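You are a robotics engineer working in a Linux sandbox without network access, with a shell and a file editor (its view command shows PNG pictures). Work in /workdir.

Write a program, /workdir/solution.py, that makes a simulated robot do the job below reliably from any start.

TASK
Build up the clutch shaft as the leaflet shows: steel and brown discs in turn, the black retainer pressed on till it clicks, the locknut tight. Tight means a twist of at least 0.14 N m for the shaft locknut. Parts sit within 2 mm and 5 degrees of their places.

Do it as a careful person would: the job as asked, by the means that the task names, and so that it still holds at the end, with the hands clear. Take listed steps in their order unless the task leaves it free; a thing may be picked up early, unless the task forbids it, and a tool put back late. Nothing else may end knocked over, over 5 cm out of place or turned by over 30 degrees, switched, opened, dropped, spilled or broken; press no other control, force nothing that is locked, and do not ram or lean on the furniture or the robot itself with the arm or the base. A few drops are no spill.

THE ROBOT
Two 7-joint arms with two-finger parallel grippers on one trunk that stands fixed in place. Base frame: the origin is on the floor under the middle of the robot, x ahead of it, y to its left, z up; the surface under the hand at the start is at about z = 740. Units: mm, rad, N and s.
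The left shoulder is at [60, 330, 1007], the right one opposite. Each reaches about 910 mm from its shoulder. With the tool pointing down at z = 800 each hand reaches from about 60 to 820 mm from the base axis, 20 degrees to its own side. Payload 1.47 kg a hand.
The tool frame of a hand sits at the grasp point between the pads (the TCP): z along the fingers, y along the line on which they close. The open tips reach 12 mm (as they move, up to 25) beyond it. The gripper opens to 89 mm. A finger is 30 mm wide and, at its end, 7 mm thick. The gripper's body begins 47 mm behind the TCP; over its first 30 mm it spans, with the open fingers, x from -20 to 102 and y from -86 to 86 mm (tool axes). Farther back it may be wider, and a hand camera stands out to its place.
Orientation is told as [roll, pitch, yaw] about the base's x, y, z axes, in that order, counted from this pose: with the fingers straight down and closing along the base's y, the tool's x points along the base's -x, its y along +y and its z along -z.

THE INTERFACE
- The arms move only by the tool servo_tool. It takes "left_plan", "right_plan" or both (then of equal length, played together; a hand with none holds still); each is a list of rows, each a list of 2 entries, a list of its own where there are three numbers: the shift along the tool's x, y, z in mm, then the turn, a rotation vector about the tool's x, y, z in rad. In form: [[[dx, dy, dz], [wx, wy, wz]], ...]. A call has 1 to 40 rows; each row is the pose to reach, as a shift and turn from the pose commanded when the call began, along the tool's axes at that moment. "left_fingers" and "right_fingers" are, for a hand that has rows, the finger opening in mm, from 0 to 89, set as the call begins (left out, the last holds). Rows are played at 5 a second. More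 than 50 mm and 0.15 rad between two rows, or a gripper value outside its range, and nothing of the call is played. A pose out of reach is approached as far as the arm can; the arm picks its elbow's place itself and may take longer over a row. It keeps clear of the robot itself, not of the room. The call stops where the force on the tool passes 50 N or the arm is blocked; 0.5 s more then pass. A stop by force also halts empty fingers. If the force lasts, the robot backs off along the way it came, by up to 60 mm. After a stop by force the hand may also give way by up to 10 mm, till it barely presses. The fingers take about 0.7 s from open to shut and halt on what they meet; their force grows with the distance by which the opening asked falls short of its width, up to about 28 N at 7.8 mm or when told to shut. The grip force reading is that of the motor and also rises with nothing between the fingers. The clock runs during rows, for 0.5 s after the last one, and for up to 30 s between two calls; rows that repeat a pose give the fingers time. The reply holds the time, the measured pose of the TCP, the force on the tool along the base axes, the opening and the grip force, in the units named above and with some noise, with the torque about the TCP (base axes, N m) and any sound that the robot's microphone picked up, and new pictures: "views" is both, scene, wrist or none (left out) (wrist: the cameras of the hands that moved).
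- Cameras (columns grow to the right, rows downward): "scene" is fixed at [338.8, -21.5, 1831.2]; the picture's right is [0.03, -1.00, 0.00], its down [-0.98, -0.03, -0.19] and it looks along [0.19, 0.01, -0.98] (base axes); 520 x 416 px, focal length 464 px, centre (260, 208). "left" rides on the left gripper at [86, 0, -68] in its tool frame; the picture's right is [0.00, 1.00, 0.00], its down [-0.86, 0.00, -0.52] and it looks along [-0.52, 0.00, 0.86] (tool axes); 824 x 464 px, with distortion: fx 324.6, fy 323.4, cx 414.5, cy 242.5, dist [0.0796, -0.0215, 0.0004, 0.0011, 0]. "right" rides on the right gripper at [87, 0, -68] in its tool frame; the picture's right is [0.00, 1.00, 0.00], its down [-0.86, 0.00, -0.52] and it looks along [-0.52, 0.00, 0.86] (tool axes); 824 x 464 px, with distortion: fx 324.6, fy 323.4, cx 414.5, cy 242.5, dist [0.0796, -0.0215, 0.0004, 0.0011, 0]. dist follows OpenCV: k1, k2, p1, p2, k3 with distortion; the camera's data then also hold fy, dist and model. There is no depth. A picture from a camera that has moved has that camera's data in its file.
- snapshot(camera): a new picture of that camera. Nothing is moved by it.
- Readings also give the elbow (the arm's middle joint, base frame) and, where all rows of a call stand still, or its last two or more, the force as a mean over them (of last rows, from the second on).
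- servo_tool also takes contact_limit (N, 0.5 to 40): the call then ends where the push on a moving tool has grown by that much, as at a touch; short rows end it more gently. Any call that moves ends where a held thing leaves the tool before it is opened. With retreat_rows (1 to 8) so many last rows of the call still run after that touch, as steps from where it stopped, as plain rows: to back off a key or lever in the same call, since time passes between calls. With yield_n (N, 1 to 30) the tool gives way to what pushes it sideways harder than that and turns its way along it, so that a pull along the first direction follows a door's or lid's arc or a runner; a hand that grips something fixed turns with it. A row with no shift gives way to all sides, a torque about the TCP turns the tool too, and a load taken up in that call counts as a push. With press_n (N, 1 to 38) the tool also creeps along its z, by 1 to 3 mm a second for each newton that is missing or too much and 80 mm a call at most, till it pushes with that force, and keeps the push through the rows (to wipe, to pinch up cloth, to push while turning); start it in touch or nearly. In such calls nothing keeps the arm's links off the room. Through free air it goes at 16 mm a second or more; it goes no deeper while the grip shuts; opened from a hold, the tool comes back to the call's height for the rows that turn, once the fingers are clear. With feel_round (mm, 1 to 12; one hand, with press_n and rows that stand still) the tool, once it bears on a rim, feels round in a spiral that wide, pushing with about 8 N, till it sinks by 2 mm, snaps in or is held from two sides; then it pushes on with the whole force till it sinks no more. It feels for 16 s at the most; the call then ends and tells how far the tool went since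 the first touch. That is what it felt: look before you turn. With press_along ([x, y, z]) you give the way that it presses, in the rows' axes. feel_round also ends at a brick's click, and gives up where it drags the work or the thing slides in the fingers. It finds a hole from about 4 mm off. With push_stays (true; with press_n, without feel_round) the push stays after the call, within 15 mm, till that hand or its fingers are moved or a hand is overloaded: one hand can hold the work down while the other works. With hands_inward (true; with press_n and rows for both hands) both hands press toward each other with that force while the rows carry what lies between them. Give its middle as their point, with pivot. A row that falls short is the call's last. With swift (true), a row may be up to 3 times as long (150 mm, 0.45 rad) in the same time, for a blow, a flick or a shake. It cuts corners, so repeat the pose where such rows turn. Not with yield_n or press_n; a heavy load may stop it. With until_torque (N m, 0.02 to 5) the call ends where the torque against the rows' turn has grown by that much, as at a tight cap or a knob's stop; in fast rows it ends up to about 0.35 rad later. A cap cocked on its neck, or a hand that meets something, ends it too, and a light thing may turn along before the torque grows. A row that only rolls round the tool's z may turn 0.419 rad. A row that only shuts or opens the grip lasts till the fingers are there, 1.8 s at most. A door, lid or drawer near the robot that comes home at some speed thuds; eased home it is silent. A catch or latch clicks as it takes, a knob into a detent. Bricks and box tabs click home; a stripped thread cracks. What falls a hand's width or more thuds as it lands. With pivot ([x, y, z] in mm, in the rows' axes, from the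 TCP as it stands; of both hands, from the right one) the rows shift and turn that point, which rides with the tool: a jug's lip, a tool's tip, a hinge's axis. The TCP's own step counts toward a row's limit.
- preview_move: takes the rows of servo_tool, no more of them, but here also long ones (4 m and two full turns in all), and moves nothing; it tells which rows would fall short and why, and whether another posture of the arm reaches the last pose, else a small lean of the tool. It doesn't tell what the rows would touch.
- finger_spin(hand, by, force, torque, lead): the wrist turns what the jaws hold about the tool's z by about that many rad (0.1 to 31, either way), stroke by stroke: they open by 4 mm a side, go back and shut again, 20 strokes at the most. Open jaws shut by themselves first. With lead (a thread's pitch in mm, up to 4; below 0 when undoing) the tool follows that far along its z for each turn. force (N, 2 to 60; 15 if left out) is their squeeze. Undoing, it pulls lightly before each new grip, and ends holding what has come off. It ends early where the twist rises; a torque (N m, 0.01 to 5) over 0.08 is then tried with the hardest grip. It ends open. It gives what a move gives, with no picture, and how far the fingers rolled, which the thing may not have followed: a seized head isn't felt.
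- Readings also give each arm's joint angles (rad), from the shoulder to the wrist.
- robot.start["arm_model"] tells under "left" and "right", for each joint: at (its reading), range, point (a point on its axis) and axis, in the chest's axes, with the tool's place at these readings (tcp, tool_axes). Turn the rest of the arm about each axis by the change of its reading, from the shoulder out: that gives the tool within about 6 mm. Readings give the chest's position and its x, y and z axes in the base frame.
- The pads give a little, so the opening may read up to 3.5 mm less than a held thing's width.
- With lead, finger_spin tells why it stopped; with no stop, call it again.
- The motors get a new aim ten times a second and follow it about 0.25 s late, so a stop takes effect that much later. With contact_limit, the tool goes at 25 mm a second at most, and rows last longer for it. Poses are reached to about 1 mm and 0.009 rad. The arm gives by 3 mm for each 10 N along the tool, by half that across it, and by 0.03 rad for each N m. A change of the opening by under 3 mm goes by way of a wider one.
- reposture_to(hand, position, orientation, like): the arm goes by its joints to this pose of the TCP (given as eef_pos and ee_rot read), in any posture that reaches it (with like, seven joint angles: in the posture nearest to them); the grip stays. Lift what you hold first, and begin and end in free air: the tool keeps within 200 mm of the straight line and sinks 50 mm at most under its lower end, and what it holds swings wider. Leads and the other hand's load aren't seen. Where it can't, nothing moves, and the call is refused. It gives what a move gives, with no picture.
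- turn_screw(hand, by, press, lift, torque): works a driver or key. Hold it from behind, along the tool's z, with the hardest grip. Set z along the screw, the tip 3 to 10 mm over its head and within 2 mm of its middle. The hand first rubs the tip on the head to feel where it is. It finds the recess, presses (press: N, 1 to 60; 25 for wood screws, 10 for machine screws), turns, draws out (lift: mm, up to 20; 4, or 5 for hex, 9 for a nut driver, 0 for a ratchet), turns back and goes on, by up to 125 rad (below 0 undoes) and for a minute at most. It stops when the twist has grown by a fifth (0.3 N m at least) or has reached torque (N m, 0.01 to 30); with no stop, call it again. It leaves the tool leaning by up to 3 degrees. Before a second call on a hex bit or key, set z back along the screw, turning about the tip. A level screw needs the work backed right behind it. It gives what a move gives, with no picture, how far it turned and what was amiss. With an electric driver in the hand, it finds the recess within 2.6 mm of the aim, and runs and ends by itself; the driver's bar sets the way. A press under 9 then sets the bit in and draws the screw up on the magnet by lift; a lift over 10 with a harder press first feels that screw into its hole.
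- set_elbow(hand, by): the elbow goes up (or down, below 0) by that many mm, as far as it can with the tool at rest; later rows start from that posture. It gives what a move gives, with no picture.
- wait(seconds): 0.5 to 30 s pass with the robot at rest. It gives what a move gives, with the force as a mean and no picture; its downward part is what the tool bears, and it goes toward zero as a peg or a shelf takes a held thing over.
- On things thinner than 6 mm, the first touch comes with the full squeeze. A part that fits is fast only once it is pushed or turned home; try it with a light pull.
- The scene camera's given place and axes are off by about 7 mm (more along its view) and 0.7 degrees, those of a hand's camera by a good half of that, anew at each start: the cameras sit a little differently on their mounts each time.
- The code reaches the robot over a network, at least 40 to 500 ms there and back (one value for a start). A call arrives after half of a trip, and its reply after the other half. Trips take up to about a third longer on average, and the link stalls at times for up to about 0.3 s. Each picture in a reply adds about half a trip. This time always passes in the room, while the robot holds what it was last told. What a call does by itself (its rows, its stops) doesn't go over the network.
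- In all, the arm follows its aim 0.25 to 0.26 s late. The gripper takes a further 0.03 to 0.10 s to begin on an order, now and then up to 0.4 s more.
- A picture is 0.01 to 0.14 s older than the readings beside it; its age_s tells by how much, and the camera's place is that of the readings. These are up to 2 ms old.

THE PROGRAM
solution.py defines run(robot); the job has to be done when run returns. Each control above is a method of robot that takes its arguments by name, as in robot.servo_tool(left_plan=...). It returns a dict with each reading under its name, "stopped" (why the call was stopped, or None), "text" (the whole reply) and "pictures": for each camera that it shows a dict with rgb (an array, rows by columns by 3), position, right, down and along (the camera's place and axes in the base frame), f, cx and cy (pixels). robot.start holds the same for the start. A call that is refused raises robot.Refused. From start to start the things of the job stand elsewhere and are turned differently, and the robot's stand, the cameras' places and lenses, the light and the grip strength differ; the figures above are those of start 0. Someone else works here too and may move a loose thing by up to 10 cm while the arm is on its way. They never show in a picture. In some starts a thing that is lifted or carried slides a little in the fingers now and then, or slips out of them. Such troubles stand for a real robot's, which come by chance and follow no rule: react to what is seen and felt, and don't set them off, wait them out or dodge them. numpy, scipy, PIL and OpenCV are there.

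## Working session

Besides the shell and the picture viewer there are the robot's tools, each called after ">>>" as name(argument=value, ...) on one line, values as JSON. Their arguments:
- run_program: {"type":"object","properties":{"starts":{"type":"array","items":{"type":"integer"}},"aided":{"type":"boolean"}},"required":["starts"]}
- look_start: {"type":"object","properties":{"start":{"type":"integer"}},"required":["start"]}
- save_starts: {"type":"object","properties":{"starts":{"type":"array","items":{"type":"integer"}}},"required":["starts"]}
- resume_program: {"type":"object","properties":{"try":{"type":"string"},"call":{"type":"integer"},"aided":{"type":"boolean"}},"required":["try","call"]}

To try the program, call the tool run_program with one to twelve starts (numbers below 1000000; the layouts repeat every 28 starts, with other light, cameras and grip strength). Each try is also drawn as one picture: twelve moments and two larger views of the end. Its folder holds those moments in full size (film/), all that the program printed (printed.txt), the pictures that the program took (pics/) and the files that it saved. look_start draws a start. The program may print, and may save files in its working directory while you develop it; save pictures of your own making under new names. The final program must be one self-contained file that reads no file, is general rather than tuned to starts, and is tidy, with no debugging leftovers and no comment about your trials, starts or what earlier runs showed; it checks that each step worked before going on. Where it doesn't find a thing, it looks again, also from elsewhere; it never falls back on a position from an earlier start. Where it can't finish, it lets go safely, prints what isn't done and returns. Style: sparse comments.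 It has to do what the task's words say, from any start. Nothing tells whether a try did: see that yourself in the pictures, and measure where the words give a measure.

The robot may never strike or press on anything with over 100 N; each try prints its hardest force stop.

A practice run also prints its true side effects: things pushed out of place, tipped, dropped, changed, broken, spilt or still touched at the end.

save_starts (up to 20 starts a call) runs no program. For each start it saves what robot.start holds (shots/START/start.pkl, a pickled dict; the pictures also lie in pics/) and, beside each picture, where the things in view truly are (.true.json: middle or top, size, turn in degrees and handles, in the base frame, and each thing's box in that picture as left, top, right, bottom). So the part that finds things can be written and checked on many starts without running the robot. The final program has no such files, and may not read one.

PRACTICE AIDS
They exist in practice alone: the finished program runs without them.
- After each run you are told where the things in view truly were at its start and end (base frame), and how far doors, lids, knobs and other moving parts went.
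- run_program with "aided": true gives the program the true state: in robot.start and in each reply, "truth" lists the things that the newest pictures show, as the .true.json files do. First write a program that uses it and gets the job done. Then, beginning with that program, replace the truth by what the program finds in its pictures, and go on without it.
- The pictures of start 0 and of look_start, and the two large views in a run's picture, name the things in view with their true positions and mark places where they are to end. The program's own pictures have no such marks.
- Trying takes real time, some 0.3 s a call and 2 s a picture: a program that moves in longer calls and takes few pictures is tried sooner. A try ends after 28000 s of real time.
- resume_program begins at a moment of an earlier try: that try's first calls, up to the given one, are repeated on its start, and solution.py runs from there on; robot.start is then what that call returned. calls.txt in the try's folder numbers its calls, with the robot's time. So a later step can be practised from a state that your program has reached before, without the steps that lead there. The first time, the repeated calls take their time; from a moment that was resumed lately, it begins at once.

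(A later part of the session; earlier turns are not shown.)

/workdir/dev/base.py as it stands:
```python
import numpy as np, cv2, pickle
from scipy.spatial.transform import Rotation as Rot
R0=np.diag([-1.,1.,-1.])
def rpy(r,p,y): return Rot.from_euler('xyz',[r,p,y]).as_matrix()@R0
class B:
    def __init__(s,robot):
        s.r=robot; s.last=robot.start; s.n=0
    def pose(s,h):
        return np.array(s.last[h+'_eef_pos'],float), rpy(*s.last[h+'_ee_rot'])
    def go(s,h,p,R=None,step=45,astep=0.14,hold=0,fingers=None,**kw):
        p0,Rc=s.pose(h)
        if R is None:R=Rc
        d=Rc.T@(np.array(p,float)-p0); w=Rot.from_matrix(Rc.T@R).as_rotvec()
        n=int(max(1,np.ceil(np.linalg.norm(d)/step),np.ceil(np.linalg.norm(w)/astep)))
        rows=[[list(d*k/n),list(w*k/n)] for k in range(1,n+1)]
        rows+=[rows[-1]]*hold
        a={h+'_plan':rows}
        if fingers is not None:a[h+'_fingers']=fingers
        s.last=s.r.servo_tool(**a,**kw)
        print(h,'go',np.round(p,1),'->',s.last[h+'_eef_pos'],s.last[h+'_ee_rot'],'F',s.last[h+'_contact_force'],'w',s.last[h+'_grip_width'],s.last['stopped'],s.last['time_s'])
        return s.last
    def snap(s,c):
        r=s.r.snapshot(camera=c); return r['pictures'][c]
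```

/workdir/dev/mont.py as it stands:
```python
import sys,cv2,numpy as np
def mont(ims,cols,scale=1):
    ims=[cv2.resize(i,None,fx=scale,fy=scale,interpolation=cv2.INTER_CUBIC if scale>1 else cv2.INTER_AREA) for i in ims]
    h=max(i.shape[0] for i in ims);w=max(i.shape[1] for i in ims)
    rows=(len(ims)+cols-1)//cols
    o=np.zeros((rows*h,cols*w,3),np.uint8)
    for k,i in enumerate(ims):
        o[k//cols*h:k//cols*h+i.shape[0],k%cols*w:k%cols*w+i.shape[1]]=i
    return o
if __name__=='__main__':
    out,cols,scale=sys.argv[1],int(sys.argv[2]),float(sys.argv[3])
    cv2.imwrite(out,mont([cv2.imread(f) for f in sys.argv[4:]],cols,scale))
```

>>> run_program(starts=[0], aided=true)

```text
start 0: the program ran to its end; ended at 11 s after 6 calls; force stops 0; side effects: none; picture: runs/003_start0/film.png
truly, at the start (base frame, mm): clutch piston middle [452.0, 98.0, 757.0], turned 17.0 degrees; green return spring middle [664.0, 372.0, 747.0], turned 15.0 degrees; splined hub middle [666.0, -56.0, 766.0], turned 124.0 degrees; lugged steel disc middle [710.0, 85.0, 762.0], turned -90.0 degrees; brown sintered disc middle [710.0, -125.0, 762.0], turned -90.0 degrees; lugged steel disc middle [640.0, 185.0, 762.0], turned -90.0 degrees; brown sintered disc middle [640.0, -225.0, 762.0], turned -90.0 degrees; lugged steel disc middle [710.0, 285.0, 762.0], turned -90.0 degrees; brown sintered disc middle [710.0, -325.0, 762.0], turned -90.0 degrees; thick backing disc middle [733.0, 185.0, 765.0], turned -90.0 degrees; brass thrust washer middle [530.0, -145.0, 762.0], turned -90.0 degrees; clutch pinion middle [496.0, -221.0, 760.0], turned 60.0 degrees; blue sealed bearing middle [480.0, -299.0, 757.0], turned -130.0 degrees; black spring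 retainer middle [381.0, 247.0, 744.0], turned -129.0 degrees; shaft locknut middle [649.0, 2.0, 759.0], turned -162.0 degrees; clutch basket middle [555.0, -20.0, 811.0], turned -90.0 degrees
truly, at the end (base frame, mm): clutch piston middle [452.0, 98.0, 757.0], turned 17.0 degrees; green return spring middle [664.0, 372.0, 747.0], turned 15.0 degrees; splined hub middle [666.0, -56.0, 766.0], turned 124.0 degrees; lugged steel disc middle [710.0, 85.0, 762.0], turned -90.0 degrees; brown sintered disc middle [710.0, -125.0, 762.0], turned -90.0 degrees; lugged steel disc middle [640.0, 185.0, 762.0], turned -90.0 degrees; brown sintered disc middle [640.0, -225.0, 762.0], turned -90.0 degrees; lugged steel disc middle [710.0, 285.0, 762.0], turned -90.0 degrees; brown sintered disc middle [710.0, -325.0, 762.0], turned -90.0 degrees; thick backing disc middle [733.0, 185.0, 765.0], turned -90.0 degrees; brass thrust washer middle [530.0, -145.0, 762.0], turned -90.0 degrees; clutch pinion middle [496.0, -221.0, 760.0], turned 60.0 degrees; black spring retainer middle [381.0, 247.0, 744.0], turned -129.0 degrees; shaft locknut middle [649.0, 2.0, 759.0], turned -162.0 degrees; clutch leaflet middle [896.0, -36.0, 873.0], turned -90.0 degrees; clutch kit board middle [625.0, -20.0, 751.0], turned -90.0 degrees
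left go [ 330  450 1050] -> [330.0, 449.0, 1050.3] [-0.002, 0.0, 0.0] F [0.2, 1.2, 0.0] w 89.3 None 2.0
time_s: 2.0
left_eef_pos: [330.0, 449.0, 1050.3]
left_ee_rot: [-0.002, 0.0, 0.0]
left_contact_force: [0.2, 1.2, 0.0]
left_torque: [0.0, 0.0, -0.01]
left_grip_width: 89.3
left_grasp_force: 0.0
left_joint angles: [0.695, -0.949, -0.698, 2.32, -0.55, 1.632, -2.937]
left_elbow: [-85.3, 494.9, 1210.0]
right_eef_pos: [397.6, -236.4, 1055.1]
right_ee_rot: [0.0, 0.0, 0.0]
right_contact_force: [-0.4, -0.3, 0.0]
right_torque: [-0.01, -0.04, 0.0]
right_grip_width: 88.9
right_grasp_force: 0.1
right_joint angles: [1.323, -0.682, -0.764, 2.185, -0.454, 1.496, -2.423]
right_elbow: [57.1, -491.1, 1257.7]
left joints allow a turn about the tool's z of: [1.047, -6.283]
chest position: [0.1, 0.1, 1007.0]
chest axes: [[1.0, 0.0001, 0.0], [-0.0001, 1.0, 0.0001], [0.0, -0.0001, 1.0]]
taken dict_keys(['stopped', 'text', 'taken', 'truth', 'pictures'])
right go [ 620  -60 1020] -> [620.3, -59.4, 1020.3] [0.0, -0.302, -0.003] F [0.4, 0.2, 0.4] w 88.9 None 4.9
right go [720 -60 980] -> [719.0, -60.5, 979.7] [-0.002, -0.3, 0.003] F [-0.2, 0.1, 1.7] w 88.9 None 6.8
right go [760  50 950] -> [744.8, 6.9, 962.1] [0.003, -0.3, 0.0] F [0.4, 0.4, -0.5] w 88.9 None 8.7
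right go [ 760 -150  950] -> [759.0, -150.3, 949.0] [0.003, -0.299, 0.0] F [-0.9, 0.6, -0.7] w 88.9 None 11.0
time_s: 11.0
left_eef_pos: [330.4, 448.6, 1050.6]
left_ee_rot: [0.0, 0.0, 0.0]
left_contact_force: [-0.5, 0.6, 0.7]
left_mean force: [-0.07, -0.36, 0.03]
left_torque: [0.0, 0.01, 0.01]
left_grip_width: 89.3
left_grasp_force: 0.0
left_joint angles: [0.696, -0.948, -0.696, 2.318, -0.548, 1.632, -2.936]
left_elbow: [-82.9, 497.0, 1208.4]
right_eef_pos: [759.0, -150.3, 949.0]
right_ee_rot: [0.003, -0.299, 0.0]
right_contact_force: [-0.9, 0.6, -0.7]
right_mean force: [-0.03, -0.29, -0.25]
right_torque: [-0.02, 0.01, -0.01]
right_grip_width: 88.9
right_grasp_force: 0.1
right_joint angles: [0.639, 0.782, -0.599, 1.175, 0.405, 1.007, -3.067]
right_elbow: [269.5, -214.8, 1185.2]
right joints allow a turn about the tool's z of: [6.283, 0.0]
chest position: [0.1, 0.1, 1007.0]
chest axes: [[1.0, 0.0, 0.0], [0.0, 1.0, 0.0], [0.0, 0.0, 1.0]]
```

```bash
cd /workdir; ls -R runs/003_start0; cat runs/003_start0/calls.txt
```

```text
runs/003_start0:
calls.txt
film
film.png
pics
printed.txt
solution.py

runs/003_start0/film:
00_0s.png
01_0s.png
02_2s.png
03_2s.png
04_2s.png
05_2s.png
06_9s.png
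07_9s.png
08_9s.png
09_9s.png
10_11s.png
11_11s.png

runs/003_start0/pics:
000_left.json
000_left.png
000_right.json
000_right.png
000_scene.json
000_scene.png
002_scene.json
002_scene.png
003_right.json
003_right.png
004_right.json
004_right.png
005_right.json
005_right.png
007_right.json
007_right.png
1 2.0 s servo_tool
2 2.3 s snapshot
3 4.9 s servo_tool
4 6.8 s servo_tool
5 8.7 s servo_tool
6 11.0 s servo_tool
```

View /workdir/runs/003_start0/pics/003_right.png

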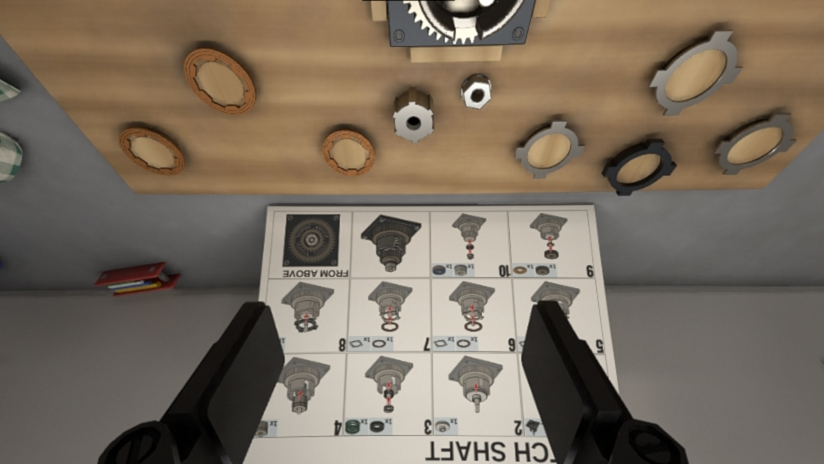

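View /workdir/runs/003_start0/pics/004_right.png

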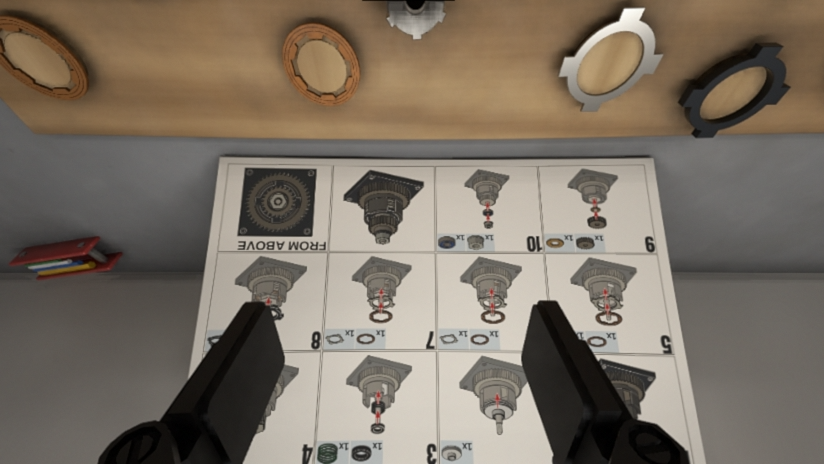

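View /workdir/runs/003_start0/film.png

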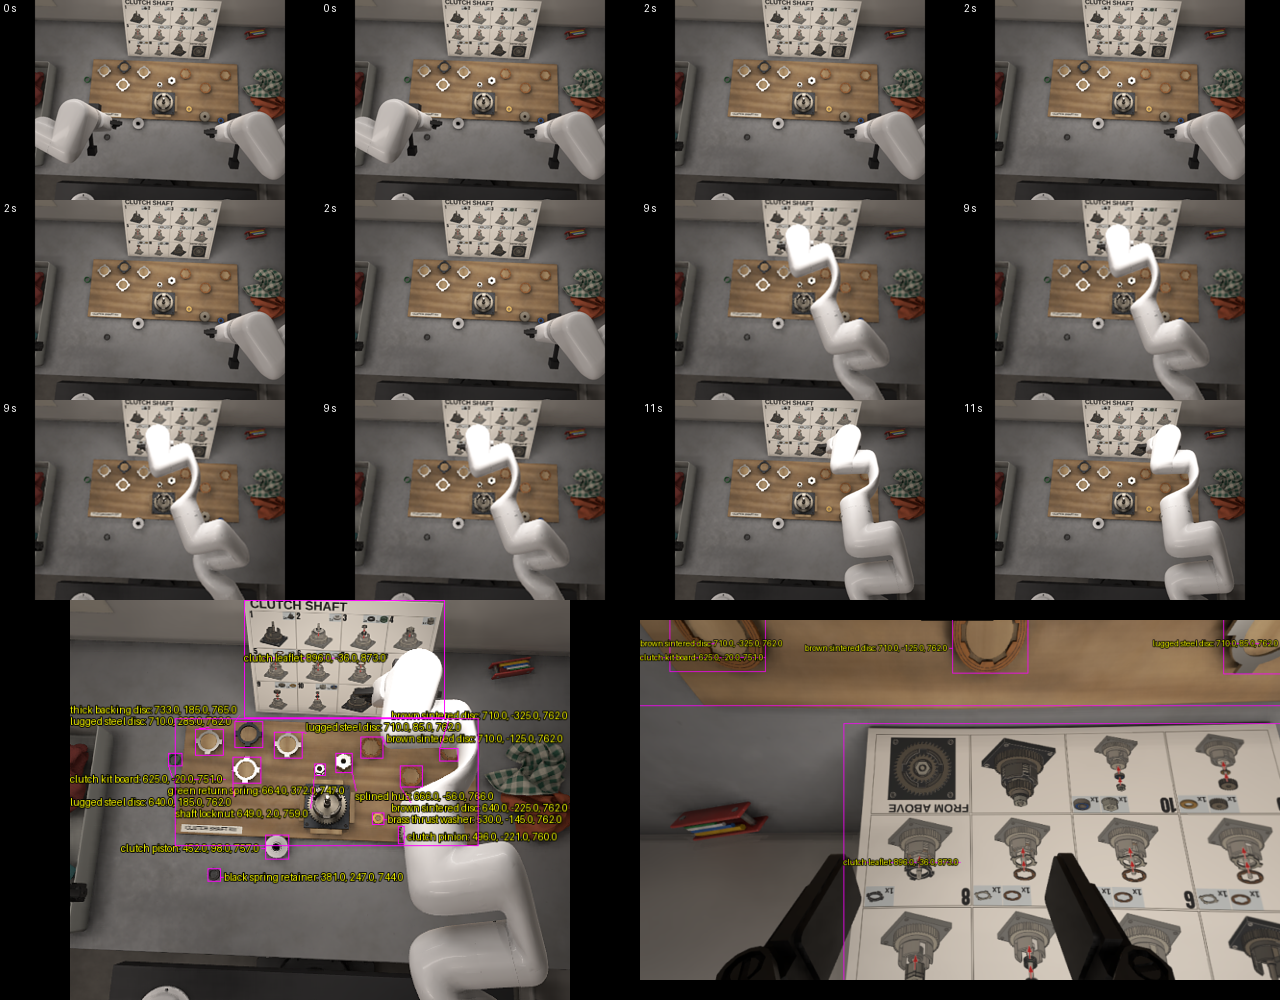

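```bash
cd /workdir; cat dev/base.py > solution.py; cat >> solution.py <<'E'
def run(robot):
    b=B(robot)
    c=np.array([896,-36,873.]); up=np.array([0.585,0,0.81]); n=np.array([-0.81,0,0.585])
    R=rpy(0,-0.6,0)
    for h,ys,home in [('right',[-150,-60],[400,-350,1050]),('left',[120,30],[400,350,1050])]:
        b.go(h,[650,ys[0],1000],R)
        for y in ys:
            for u in ([-45,45,125] if y==ys[0] else [125,45,-45]):
                p=c+up*u+n*45; p[1]=y-10
                b.go(h,p,R,hold=2,views='wrist')
        b.go(h,[650,ys[0],1000],R)
        b.go(h,home,rpy(0,0,0))
    h='right'
    for p,R in [([555,-20,930],rpy(0,0,0)),([620,-20,920],rpy(0,0,0)),([520,-20,900],rpy(0,0,0)),([480,-20,900],rpy(0,-0.4,0)),([470,-20,830],rpy(0,-0.6,0))]:
        b.go(h,p,R,hold=2,views='wrist')
E
```

```text
(no output)
```

>>> run_program(starts=[0], aided=true)

```text
start 0: the program ran to its end; ended at 45 s after 23 calls; force stops 0; side effects: none; picture: runs/004_start0/film.png
truly, at the start (base frame, mm): clutch piston middle [452.0, 98.0, 757.0], turned 17.0 degrees; green return spring middle [664.0, 372.0, 747.0], turned 15.0 degrees; splined hub middle [666.0, -56.0, 766.0], turned 124.0 degrees; lugged steel disc middle [710.0, 85.0, 762.0], turned -90.0 degrees; brown sintered disc middle [710.0, -125.0, 762.0], turned -90.0 degrees; lugged steel disc middle [640.0, 185.0, 762.0], turned -90.0 degrees; brown sintered disc middle [640.0, -225.0, 762.0], turned -90.0 degrees; lugged steel disc middle [710.0, 285.0, 762.0], turned -90.0 degrees; brown sintered disc middle [710.0, -325.0, 762.0], turned -90.0 degrees; thick backing disc middle [733.0, 185.0, 765.0], turned -90.0 degrees; brass thrust washer middle [530.0, -145.0,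 762.0], turned -90.0 degrees; clutch pinion middle [496.0, -221.0, 760.0], turned 60.0 degrees; blue sealed bearing middle [480.0, -299.0, 757.0], turned -130.0 degrees; black spring retainer middle [381.0, 247.0, 744.0], turned -129.0 degrees; shaft locknut middle [649.0, 2.0, 759.0], turned -162.0 degrees; clutch basket middle [555.0, -20.0, 811.0], turned -90.0 degrees
truly, at the end (base frame, mm): clutch piston middle [452.0, 98.0, 757.0], turned 17.0 degrees; green return spring middle [664.0, 372.0, 747.0], turned 15.0 degrees; splined hub middle [666.0, -56.0, 766.0], turned 124.0 degrees; lugged steel disc middle [710.0, 85.0, 762.0], turned -90.0 degrees; brown sintered disc middle [710.0, -125.0, 762.0], turned -90.0 degrees; lugged steel disc middle [640.0, 185.0, 762.0], turned -90.0 degrees; brown sintered disc middle [640.0, -225.0, 762.0], turned -90.0 degrees; lugged steel disc middle [710.0, 285.0, 762.0], turned -90.0 degrees; brown sintered disc middle [710.0, -325.0, 762.0], turned -90.0 degrees; thick backing disc middle [733.0, 185.0, 765.0], turned -90.0 degrees; brass thrust washer middle [530.0, -145.0, 762.0], turned -90.0 degrees; clutch pinion middle [496.0, -221.0, 760.0], turned 60.0 degrees; blue sealed bearing middle [480.0, -299.0, 757.0], turned -130.0 degrees; black spring retainer middle [381.0, 247.0, 744.0], turned -129.0 degrees; shaft locknut middle [649.0, 2.0, 759.0], turned -162.0 degrees; clutch basket middle [555.0, -20.0, 811.0], turned -90.0 degrees
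005] F [-0.5, -0.9, 0.2] w 88.9 None 2.2
right go [ 833.2 -160.   862.9] -> [833.3, -159.8, 863.5] [0.002, -0.599, 0.0] F [0.7, 0.1, -0.2] w 88.9 None 4.5
right go [ 885.9 -160.   935.8] -> [884.5, -159.9, 934.6] [0.002, -0.6, 0.001] F [-0.9, -0.1, 0.4] w 88.9 None 6.5
right go [ 932.7 -160.  1000.6] -> [884.5, -159.8, 934.7] [0.002, -0.6, 0.001] F [0.0, -0.4, 0.2] w 88.9 None 7.6
right go [ 932.7  -70.  1000.6] -> [884.5, -158.7, 935.8] [0.002, -0.6, 0.001] F [0.4, -0.4, -0.5] w 88.9 None 8.6
right go [885.9 -70.  935.8] -> [883.9, -155.5, 934.6] [0.002, -0.602, -0.007] F [-0.4, -1.8, 0.0] w 88.9 None 9.7
right go [833.2 -70.  862.9] -> [832.0, -68.8, 862.2] [0.005, -0.602, -0.002] F [-1.0, -0.2, -0.6] w 88.9 None 11.6
right go [ 650 -150 1000] -> [651.0, -150.6, 1002.4] [-0.002, -0.602, 0.007] F [0.2, 0.0, 0.2] w 88.9 None 13.8
right go [ 400 -350 1050] -> [399.3, -348.6, 1049.8] [0.004, 0.0, -0.007] F [-0.9, 0.7, -0.1] w 88.9 None 16.2
left go [ 650  120 1000] -> [649.3, 118.9, 998.2] [0.004, -0.602, -0.002] F [-0.1, -0.4, -1.0] w 89.3 None 18.9
left go [833.2 110.  862.9] -> [833.5, 108.8, 864.2] [-0.004, -0.602, 0.004] F [1.9, 0.6, 0.1] w 89.3 None 22.0
left go [885.9 110.  935.8] -> [872.6, 109.6, 917.2] [-0.002, -0.597, -0.002] F [0.8, 0.5, -0.2] w 89.3 None 24.3
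left go [ 932.7  110.  1000.6] -> [872.6, 110.5, 919.5] [-0.002, -0.597, -0.002] F [0.2, 0.4, -0.8] w 89.3 None 25.4
left go [ 932.7   20.  1000.6] -> [872.4, 109.5, 920.6] [-0.002, -0.599, -0.002] F [-0.1, 0.6, 0.5] w 89.3 None 26.5
left go [885.9  20.  935.8] -> [871.6, 107.6, 920.4] [-0.002, -0.597, -0.002] F [0.0, 0.3, 0.2] w 89.3 None 27.6
left go [833.2  20.  862.9] -> [834.6, 19.6, 863.4] [-0.002, -0.599, -0.002] F [0.2, 0.7, -0.3] w 89.3 None 30.2
left go [ 650  120 1000] -> [648.8, 120.7, 1002.0] [0.0, -0.604, -0.002] F [-0.1, -0.5, 0.7] w 89.3 None 32.5
left go [ 400  350 1050] -> [398.5, 347.3, 1050.7] [-0.002, -0.004, 0.001] F [0.4, 1.9, 0.1] w 89.3 None 34.8
right go [555 -20 930] -> [554.0, -18.2, 930.0] [-0.002, 0.0, 0.0] F [-0.7, 0.7, 0.0] w 88.9 None 37.7
right go [620 -20 920] -> [621.0, -20.6, 918.7] [-0.002, 0.0, 0.0] F [-0.4, 0.3, 0.2] w 88.9 None 39.4
right go [520 -20 900] -> [520.2, -20.5, 901.4] [-0.002, 0.0, 0.0] F [-1.2, 0.2, -0.1] w 88.9 None 41.2
right go [480 -20 900] -> [479.0, -19.8, 900.1] [0.005, -0.401, -0.002] F [0.3, -0.4, -1.2] w 88.9 None 43.1
right go [470 -20 830] -> [469.4, -20.4, 829.1] [-0.005, -0.599, 0.009] F [-0.7, -1.5, -0.7] w 88.9 None 44.7
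```

```bash
cd /workdir; ls runs/004_start0/pics/*.png; python3 - <<'E'
import cv2,glob,sys
sys.path.insert(0,'dev')
from mont import mont
fs=sorted(glob.glob('runs/004_start0/pics/0*.png'))[3:]
ims=[cv2.rotate(cv2.imread(f),cv2.ROTATE_180) for f in fs]
cv2.imwrite('dev/m.png',mont([ims[i] for i in (0,1,5,6,7,11)],2,1.2))
cv2.imwrite('dev/m2.png',mont(ims[12:],2,1.2))
E
```

```text
runs/004_start0/pics/000_left.png
runs/004_start0/pics/000_right.png
runs/004_start0/pics/000_scene.png
runs/004_start0/pics/002_right.png
runs/004_start0/pics/003_right.png
runs/004_start0/pics/005_right.png
runs/004_start0/pics/006_right.png
runs/004_start0/pics/007_right.png
runs/004_start0/pics/008_right.png
runs/004_start0/pics/014_left.png
runs/004_start0/pics/015_left.png
runs/004_start0/pics/017_left.png
runs/004_start0/pics/018_left.png
runs/004_start0/pics/019_left.png
runs/004_start0/pics/020_left.png
runs/004_start0/pics/024_right.png
runs/004_start0/pics/026_right.png
runs/004_start0/pics/027_right.png
runs/004_start0/pics/028_right.png
runs/004_start0/pics/030_right.png
```

View /workdir/dev/m.png

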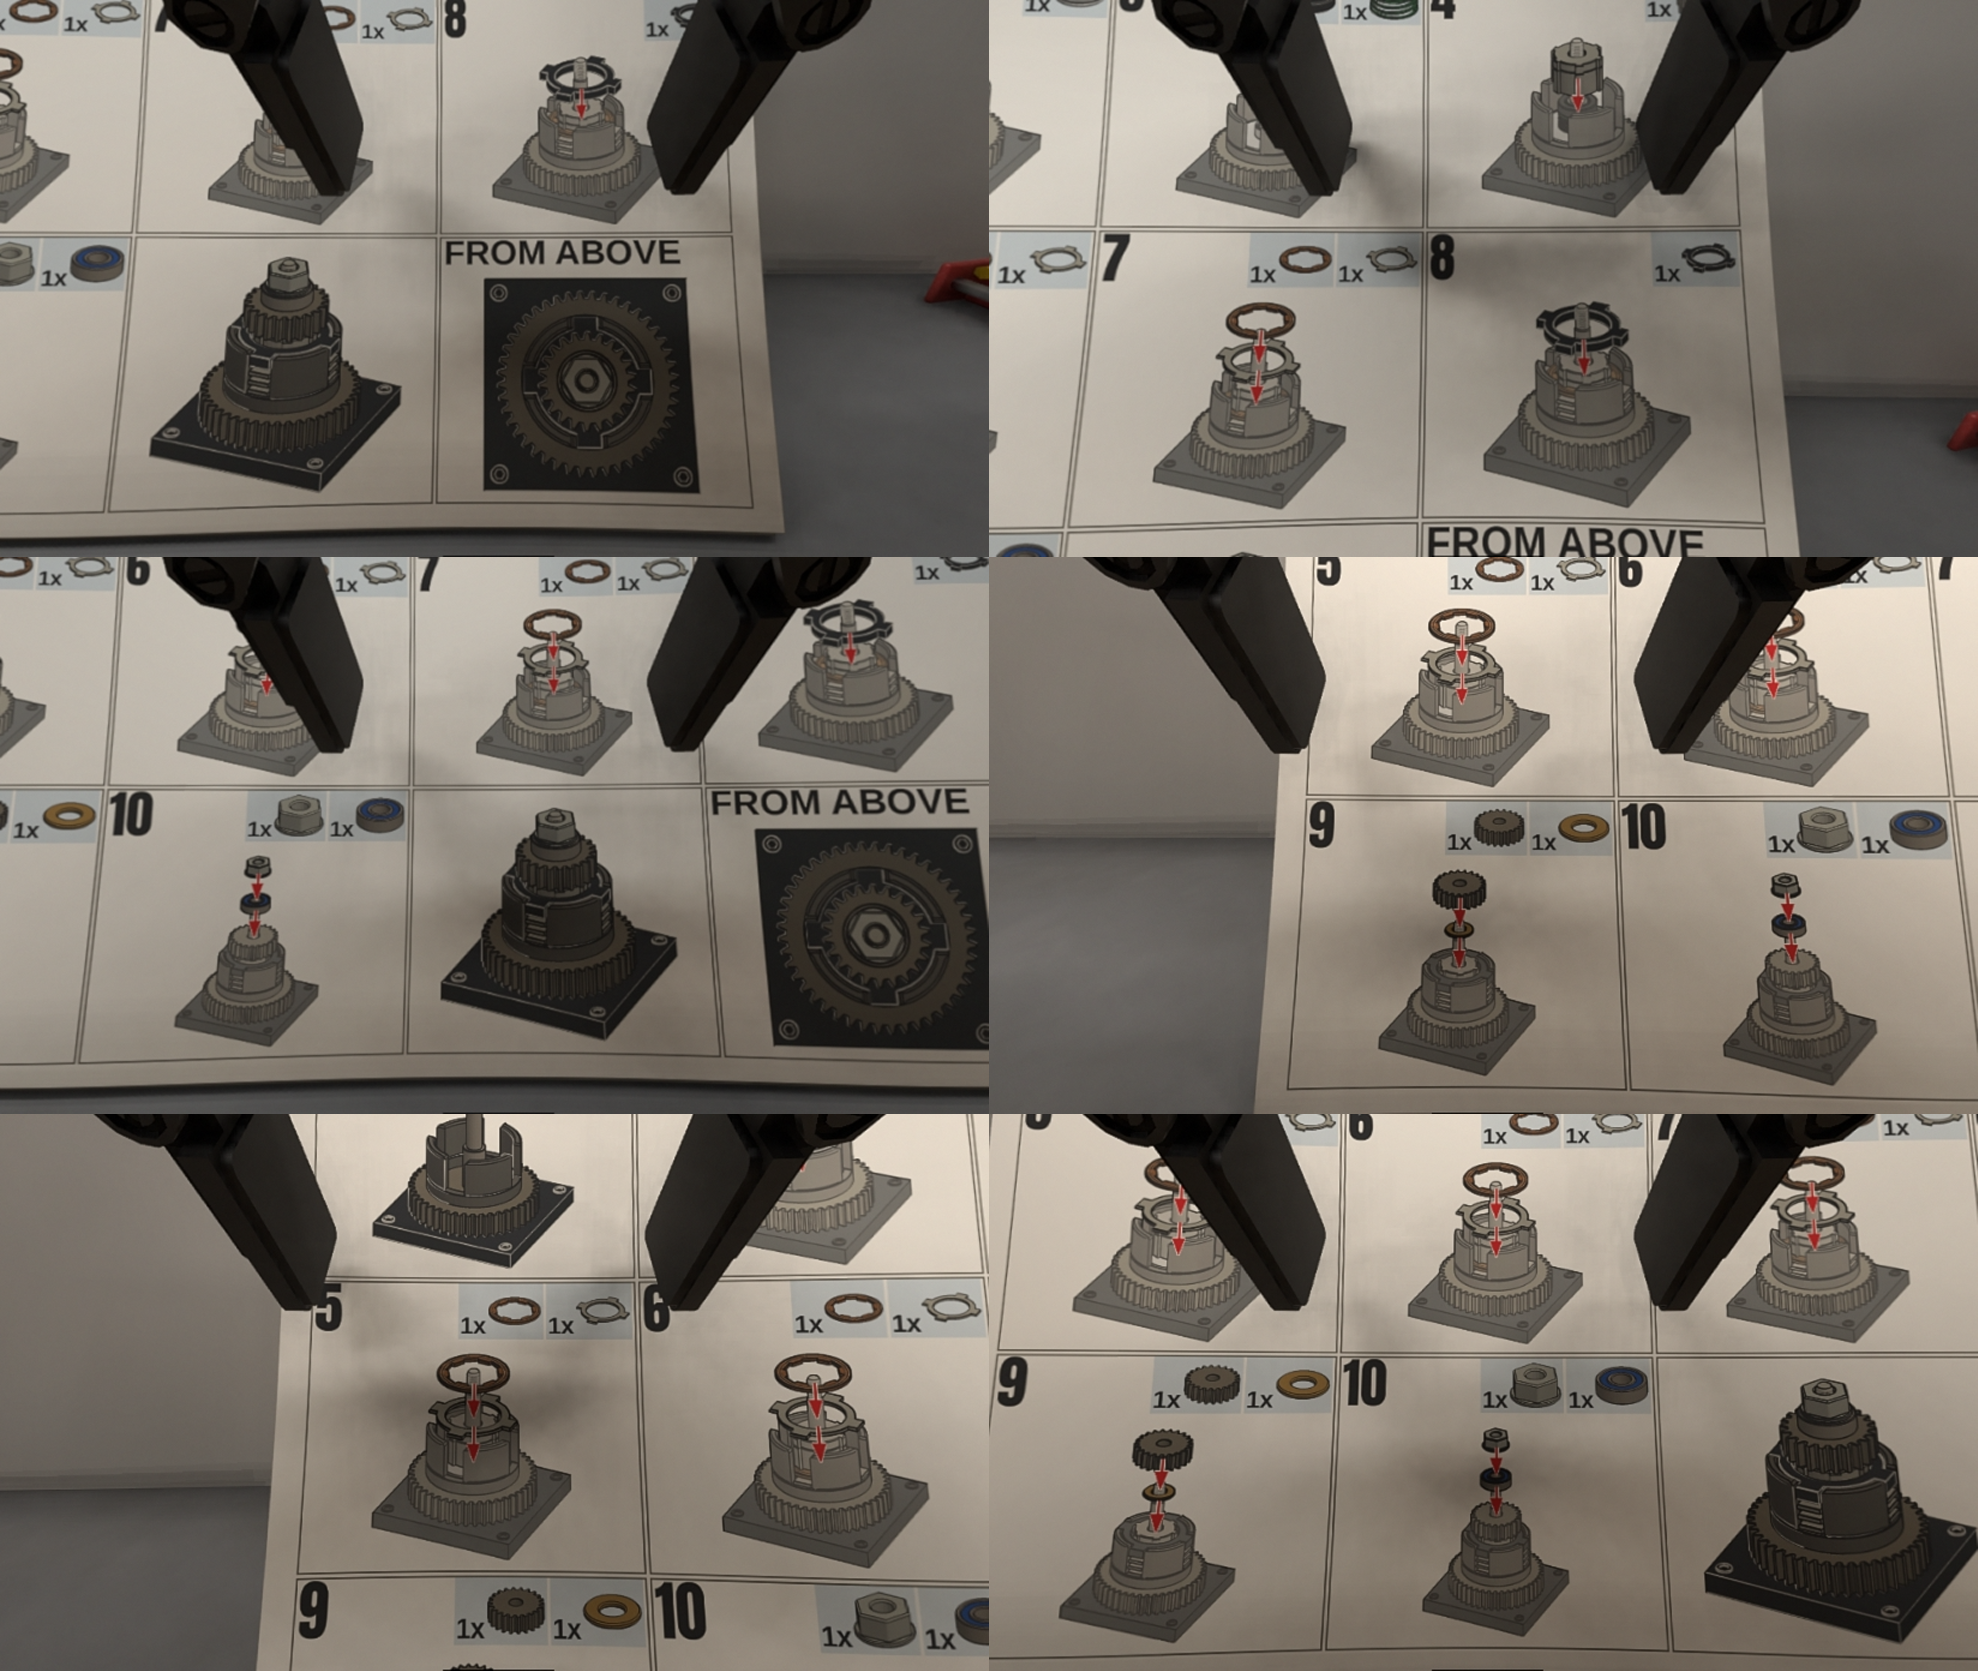

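View /workdir/dev/m2.png

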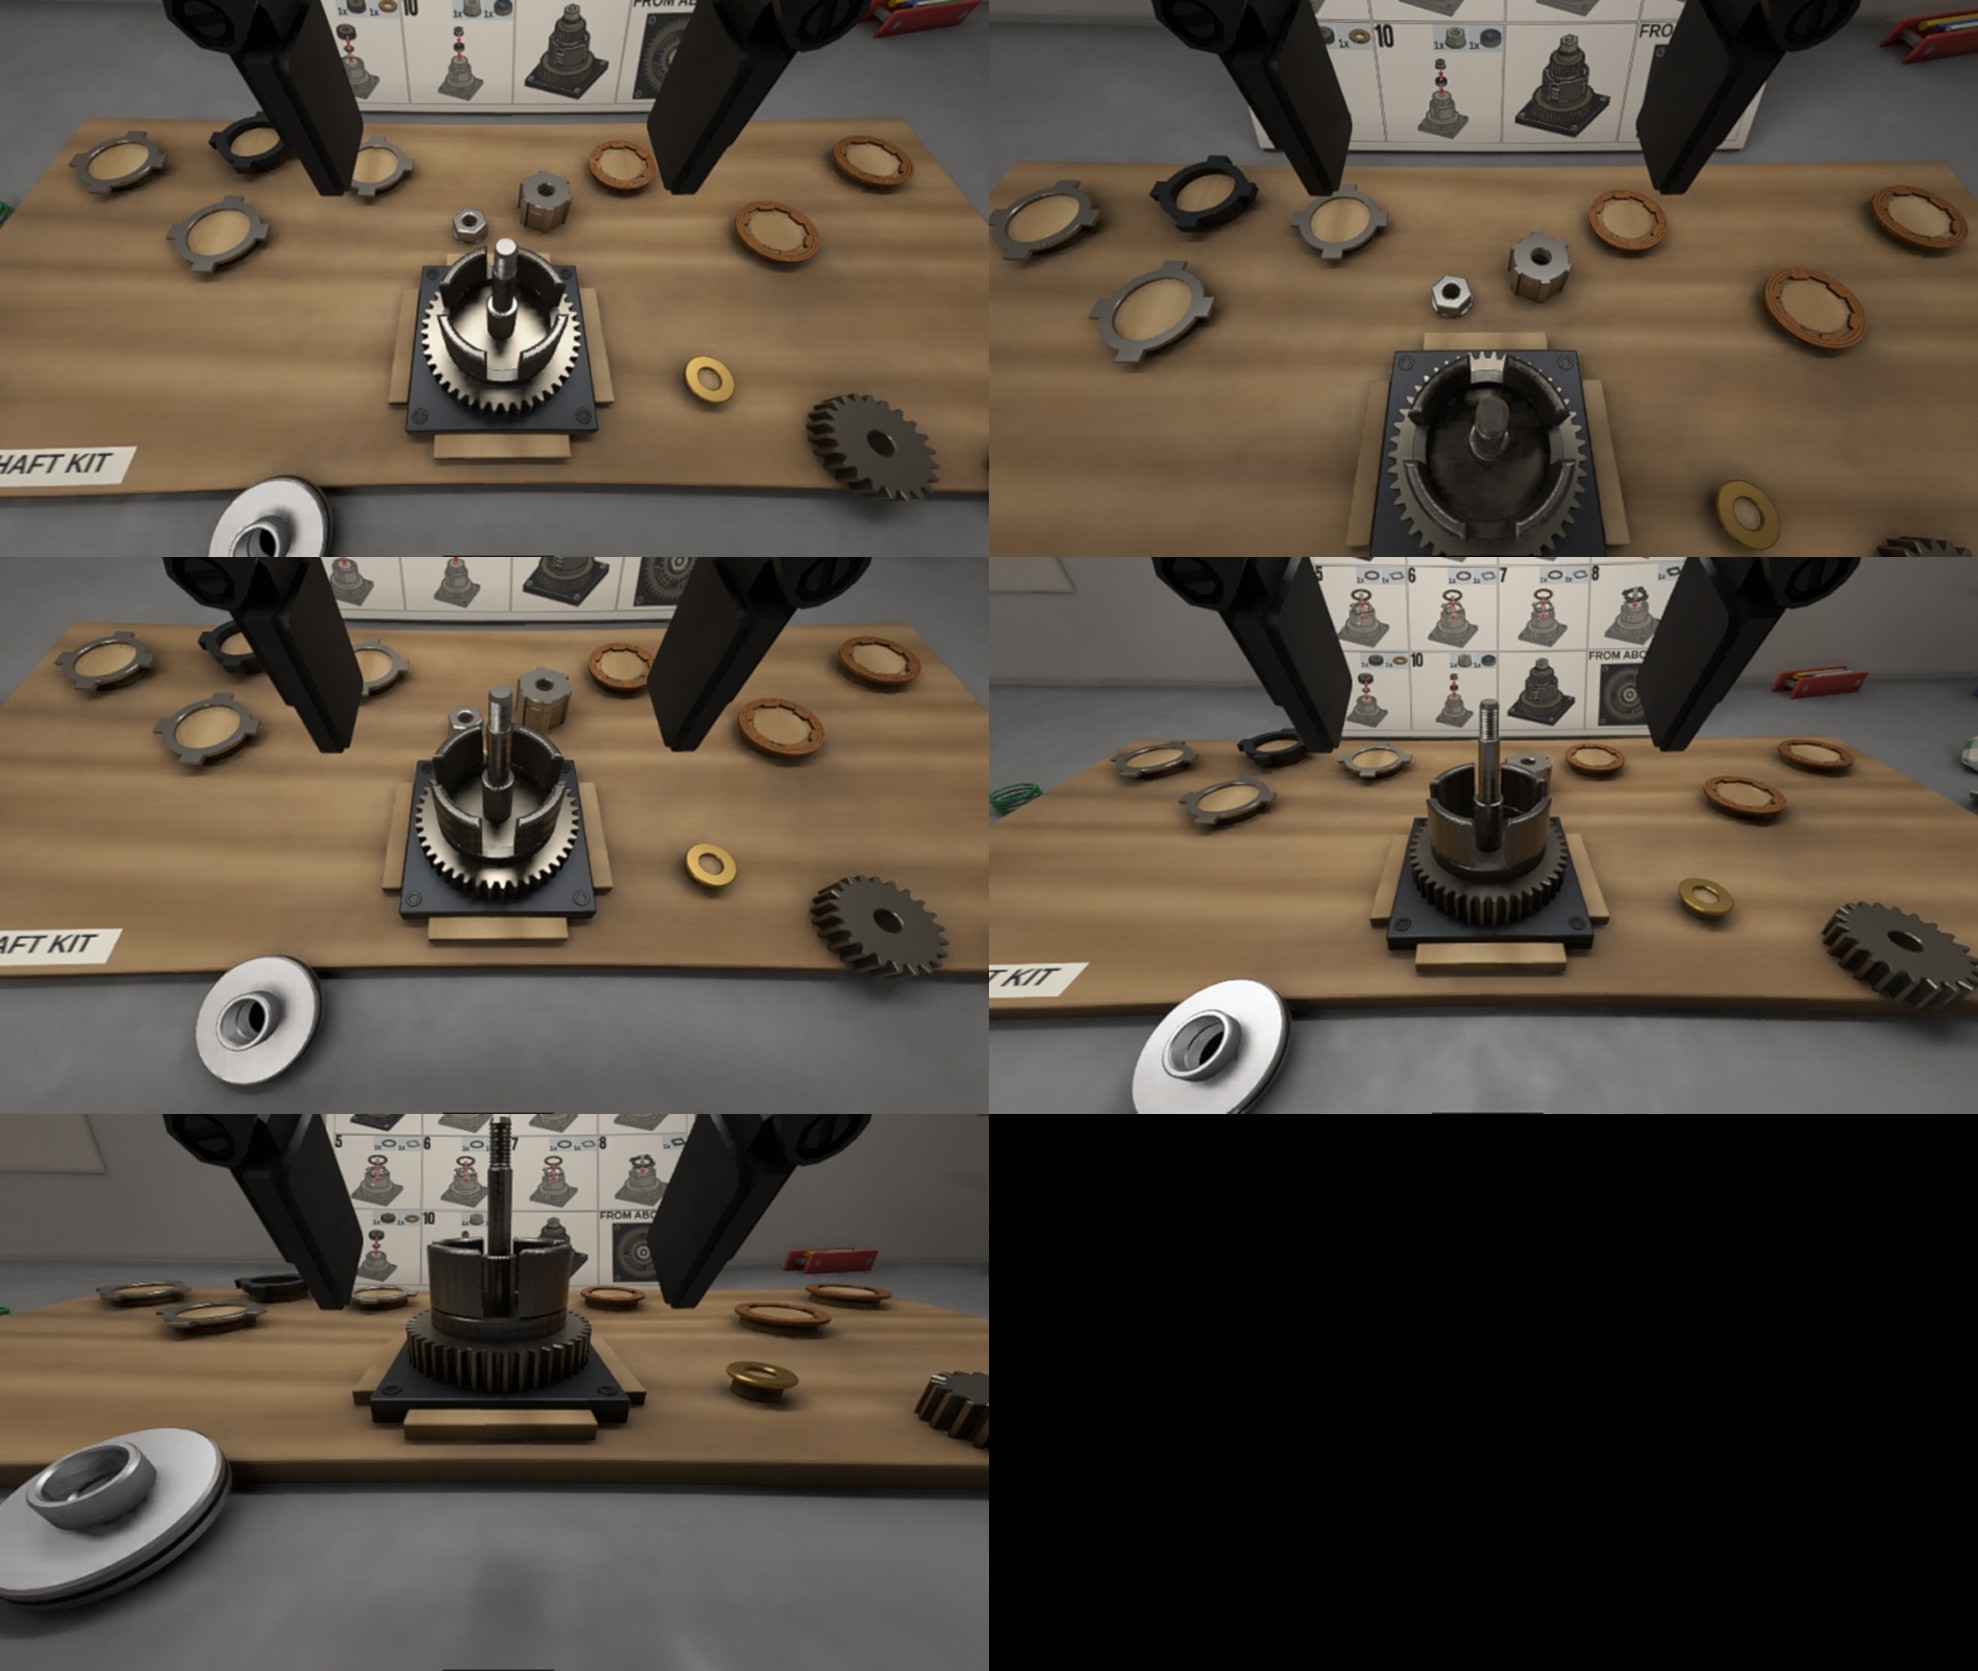

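```bash
cd /workdir; cat dev/base.py > solution.py; cat >> solution.py <<'E'
def run(robot):
    b=B(robot)
    b.go('right',[400,-350,1050])
    h='left'
    R=rpy(0,-0.9,0)
    b.go(h,[650,50,1000],R)
    for p in [[880,20,1010],[880,-40,1010]]:
        b.go(h,p,R,hold=2,views='wrist')
    b.go(h,[650,50,1000],R)
    def tour(h,c,zs=40):
        c=np.array(c,float)
        b.go(h,[c[0]+40,c[1],920],rpy(0,0,0))
        b.go(h,c+[45,0,zs],rpy(0,0.15,0),hold=2,views='wrist')
        b.go(h,c+[-10,0,zs-10],rpy(0,-0.45,0),hold=2,views='wrist')
        b.go(h,[c[0],c[1],920],rpy(0,0,0))
    for c in [[640,185,762],[733,185,765],[664,372,747],[381,247,744],[452,98,757]]: tour(h,c)
    b.go(h,[400,350,1050])
    h='right'
    for c in [[640,-225,762],[530,-145,762],[496,-221,760],[480,-299,757]]: tour(h,c)
    for c in [[666,-56,766],[649,2,759]]:
        c=np.array(c,float)
        b.go(h,[c[0]+40,c[1],920],rpy(0,0,1.57))
        b.go(h,c+[0,45,50],rpy(0,0.15,1.57),hold=2,views='wrist')
        b.go(h,c+[0,-10,40],rpy(0,-0.45,1.57),hold=2,views='wrist')
        b.go(h,[c[0],c[1],920],rpy(0,0,1.57))
E
```

```text
(no output)
```

>>> run_program(starts=[0], aided=true)

```text
start 0: the program ran to its end; ended at 94 s after 50 calls; force stops 0; side effects: none; picture: runs/005_start0/film.png
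truly, at the start (base frame, mm): clutch piston middle [452.0, 98.0, 757.0], turned 17.0 degrees; green return spring middle [664.0, 372.0, 747.0], turned 15.0 degrees; splined hub middle [666.0, -56.0, 766.0], turned 124.0 degrees; lugged steel disc middle [710.0, 85.0, 762.0], turned -90.0 degrees; brown sintered disc middle [710.0, -125.0, 762.0], turned -90.0 degrees; lugged steel disc middle [640.0, 185.0, 762.0], turned -90.0 degrees; brown sintered disc middle [640.0, -225.0, 762.0], turned -90.0 degrees; lugged steel disc middle [710.0, 285.0, 762.0], turned -90.0 degrees; brown sintered disc middle [710.0, -325.0, 762.0], turned -90.0 degrees; thick backing disc middle [733.0, 185.0, 765.0], turned -90.0 degrees; brass thrust washer middle [530.0, -145.0, 762.0], turned -90.0 degrees; clutch pinion middle [496.0, -221.0, 760.0], turned 60.0 degrees; blue sealed bearing middle [480.0, -299.0, 757.0], turned -130.0 degrees; black spring retainer middle [381.0, 247.0, 744.0], turned -129.0 degrees; shaft locknut middle [649.0, 2.0, 759.0], turned -162.0 degrees; clutch basket middle [555.0, -20.0, 811.0], turned -90.0 degrees
truly, at the end (base frame, mm): clutch piston middle [452.0, 98.0, 757.0], turned 17.0 degrees; green return spring middle [664.0, 372.0, 747.0], turned 15.0 degrees; splined hub middle [666.0, -56.0, 766.0], turned 124.0 degrees; lugged steel disc middle [710.0, 85.0, 762.0], turned -90.0 degrees; brown sintered disc middle [710.0, -125.0, 762.0], turned -90.0 degrees; lugged steel disc middle [640.0, 185.0, 762.0], turned -90.0 degrees; brown sintered disc middle [640.0, -225.0, 762.0], turned -90.0 degrees; lugged steel disc middle [710.0, 285.0, 762.0], turned -90.0 degrees; brown sintered disc middle [710.0, -325.0, 762.0], turned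 -90.0 degrees; thick backing disc middle [733.0, 185.0, 765.0], turned -90.0 degrees; brass thrust washer middle [530.0, -145.0, 762.0], turned -90.0 degrees; clutch pinion middle [496.0, -221.0, 760.0], turned 60.0 degrees; blue sealed bearing middle [480.0, -299.0, 757.0], turned -130.0 degrees; black spring retainer middle [381.0, 247.0, 744.0], turned -129.0 degrees; shaft locknut middle [649.0, 2.0, 759.0], turned -162.0 degrees; clutch basket middle [555.0, -20.0, 811.0], turned -90.0 degrees
w 88.9 None 56.6
right go [ 630. -225.  792.] -> [630.7, -225.1, 791.3] [0.002, -0.45, 0.002] F [-0.7, -0.5, 0.0] w 88.9 None 58.8
right go [ 640. -225.  920.] -> [640.5, -223.8, 919.0] [0.006, -0.003, -0.002] F [0.3, -0.5, 0.1] w 88.9 None 60.5
right go [ 570. -145.  920.] -> [570.5, -144.8, 920.7] [-0.005, 0.0, 0.001] F [-0.2, 0.4, 0.2] w 88.9 None 62.0
right go [ 575. -145.  802.] -> [574.0, -146.4, 802.2] [-0.001, 0.154, -0.005] F [-0.1, 0.3, 0.7] w 88.9 None 63.7
right go [ 520. -145.  792.] -> [520.1, -144.5, 792.4] [0.001, -0.45, 0.005] F [-0.4, 0.0, 0.5] w 88.9 None 66.0
right go [ 530. -145.  920.] -> [529.4, -144.8, 920.7] [0.004, -0.005, 0.002] F [-1.0, 0.0, 0.8] w 88.9 None 67.6
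right go [ 536. -221.  920.] -> [536.9, -220.9, 918.0] [-0.002, 0.004, -0.005] F [0.1, -0.1, -0.5] w 88.9 None 69.5
right go [ 541. -221.  800.] -> [540.1, -222.4, 801.1] [-0.003, 0.15, -0.002] F [-0.4, 0.3, 0.0] w 88.9 None 72.1
right go [ 486. -221.  790.] -> [486.5, -221.0, 790.0] [0.0, -0.451, 0.003] F [-0.3, 0.4, -0.3] w 88.9 None 74.3
right go [ 496. -221.  920.] -> [496.1, -219.6, 920.9] [0.001, -0.002, -0.002] F [0.3, 0.0, 0.1] w 88.9 None 76.3
right go [ 520. -299.  920.] -> [520.2, -299.6, 918.9] [0.003, -0.002, -0.002] F [0.2, 0.9, -0.9] w 88.9 None 77.4
right go [ 525. -299.  797.] -> [524.2, -300.2, 797.1] [-0.002, 0.15, 0.002] F [0.3, -0.3, -0.7] w 88.9 None 79.2
right go [ 470. -299.  787.] -> [469.5, -299.4, 787.1] [0.002, -0.445, -0.002] F [-0.8, -0.4, -0.2] w 88.9 None 81.6
right go [ 480. -299.  920.] -> [479.1, -298.6, 921.0] [0.0, -0.005, 0.003] F [0.0, 0.3, 0.3] w 88.9 None 84.0
right go [706. -56. 920.] -> [612.1, -157.6, 918.1] [0.002, 0.002, 0.915] F [-0.3, 0.0, -0.5] w 88.9 None 86.6
right go [666. -11. 816.] -> [612.1, -157.6, 918.9] [-0.001, 0.002, 0.913] F [1.0, 0.5, -0.6] w 88.9 None 87.5
right go [666. -66. 806.] -> [612.1, -157.6, 918.8] [-0.001, 0.002, 0.913] F [0.6, 0.1, -0.4] w 88.9 None 88.6
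right go [666. -56. 920.] -> [612.1, -157.7, 918.8] [-0.001, 0.002, 0.913] F [0.2, -0.6, -0.2] w 88.9 None 89.6
right go [689.   2. 920.] -> [612.1, -157.7, 918.8] [-0.001, 0.002, 0.913] F [-0.4, 0.2, 0.2] w 88.9 None 90.6
right go [649.  47. 809.] -> [611.9, -156.6, 918.0] [-0.001, 0.002, 0.913] F [-1.0, 0.2, 0.1] w 88.9 None 91.5
right go [649.  -8. 799.] -> [612.1, -156.7, 916.8] [-0.001, 0.0, 0.913] F [0.1, 1.0, 0.5] w 88.9 None 92.6
right go [649.   2. 920.] -> [612.0, -156.7, 916.8] [-0.001, 0.002, 0.913] F [-0.1, 0.4, 0.2] w 88.9 None 93.6
```

```bash
cd /workdir; ls runs/005_start0/pics/*.png | tr '\n' ' '; python3 - <<'E'
import cv2,glob,sys
sys.path.insert(0,'dev')
from mont import mont
fs=sorted(glob.glob('runs/005_start0/pics/0*.png'))[3:]
ims=[cv2.rotate(cv2.imread(f),cv2.ROTATE_180) for f in fs]
cv2.imwrite('dev/m.png',mont(ims[:2],1,1.5))
cr=[i[130:430,260:560] for i in ims[2:20]]
cv2.imwrite('dev/m2.png',mont(cr,6,1.1))
E
```

```text
runs/005_start0/pics/000_left.png runs/005_start0/pics/000_right.png runs/005_start0/pics/000_scene.png runs/005_start0/pics/003_left.png runs/005_start0/pics/005_left.png runs/005_start0/pics/009_left.png runs/005_start0/pics/010_left.png runs/005_start0/pics/014_left.png runs/005_start0/pics/015_left.png runs/005_start0/pics/019_left.png runs/005_start0/pics/021_left.png runs/005_start0/pics/025_left.png runs/005_start0/pics/026_left.png runs/005_start0/pics/030_left.png runs/005_start0/pics/032_left.png runs/005_start0/pics/037_right.png runs/005_start0/pics/039_right.png runs/005_start0/pics/043_right.png runs/005_start0/pics/044_right.png runs/005_start0/pics/048_right.png runs/005_start0/pics/049_right.png runs/005_start0/pics/053_right.png runs/005_start0/pics/054_right.png runs/005_start0/pics/058_right.png runs/005_start0/pics/060_right.png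 runs/005_start0/pics/063_right.png runs/005_start0/pics/064_right.png 
```

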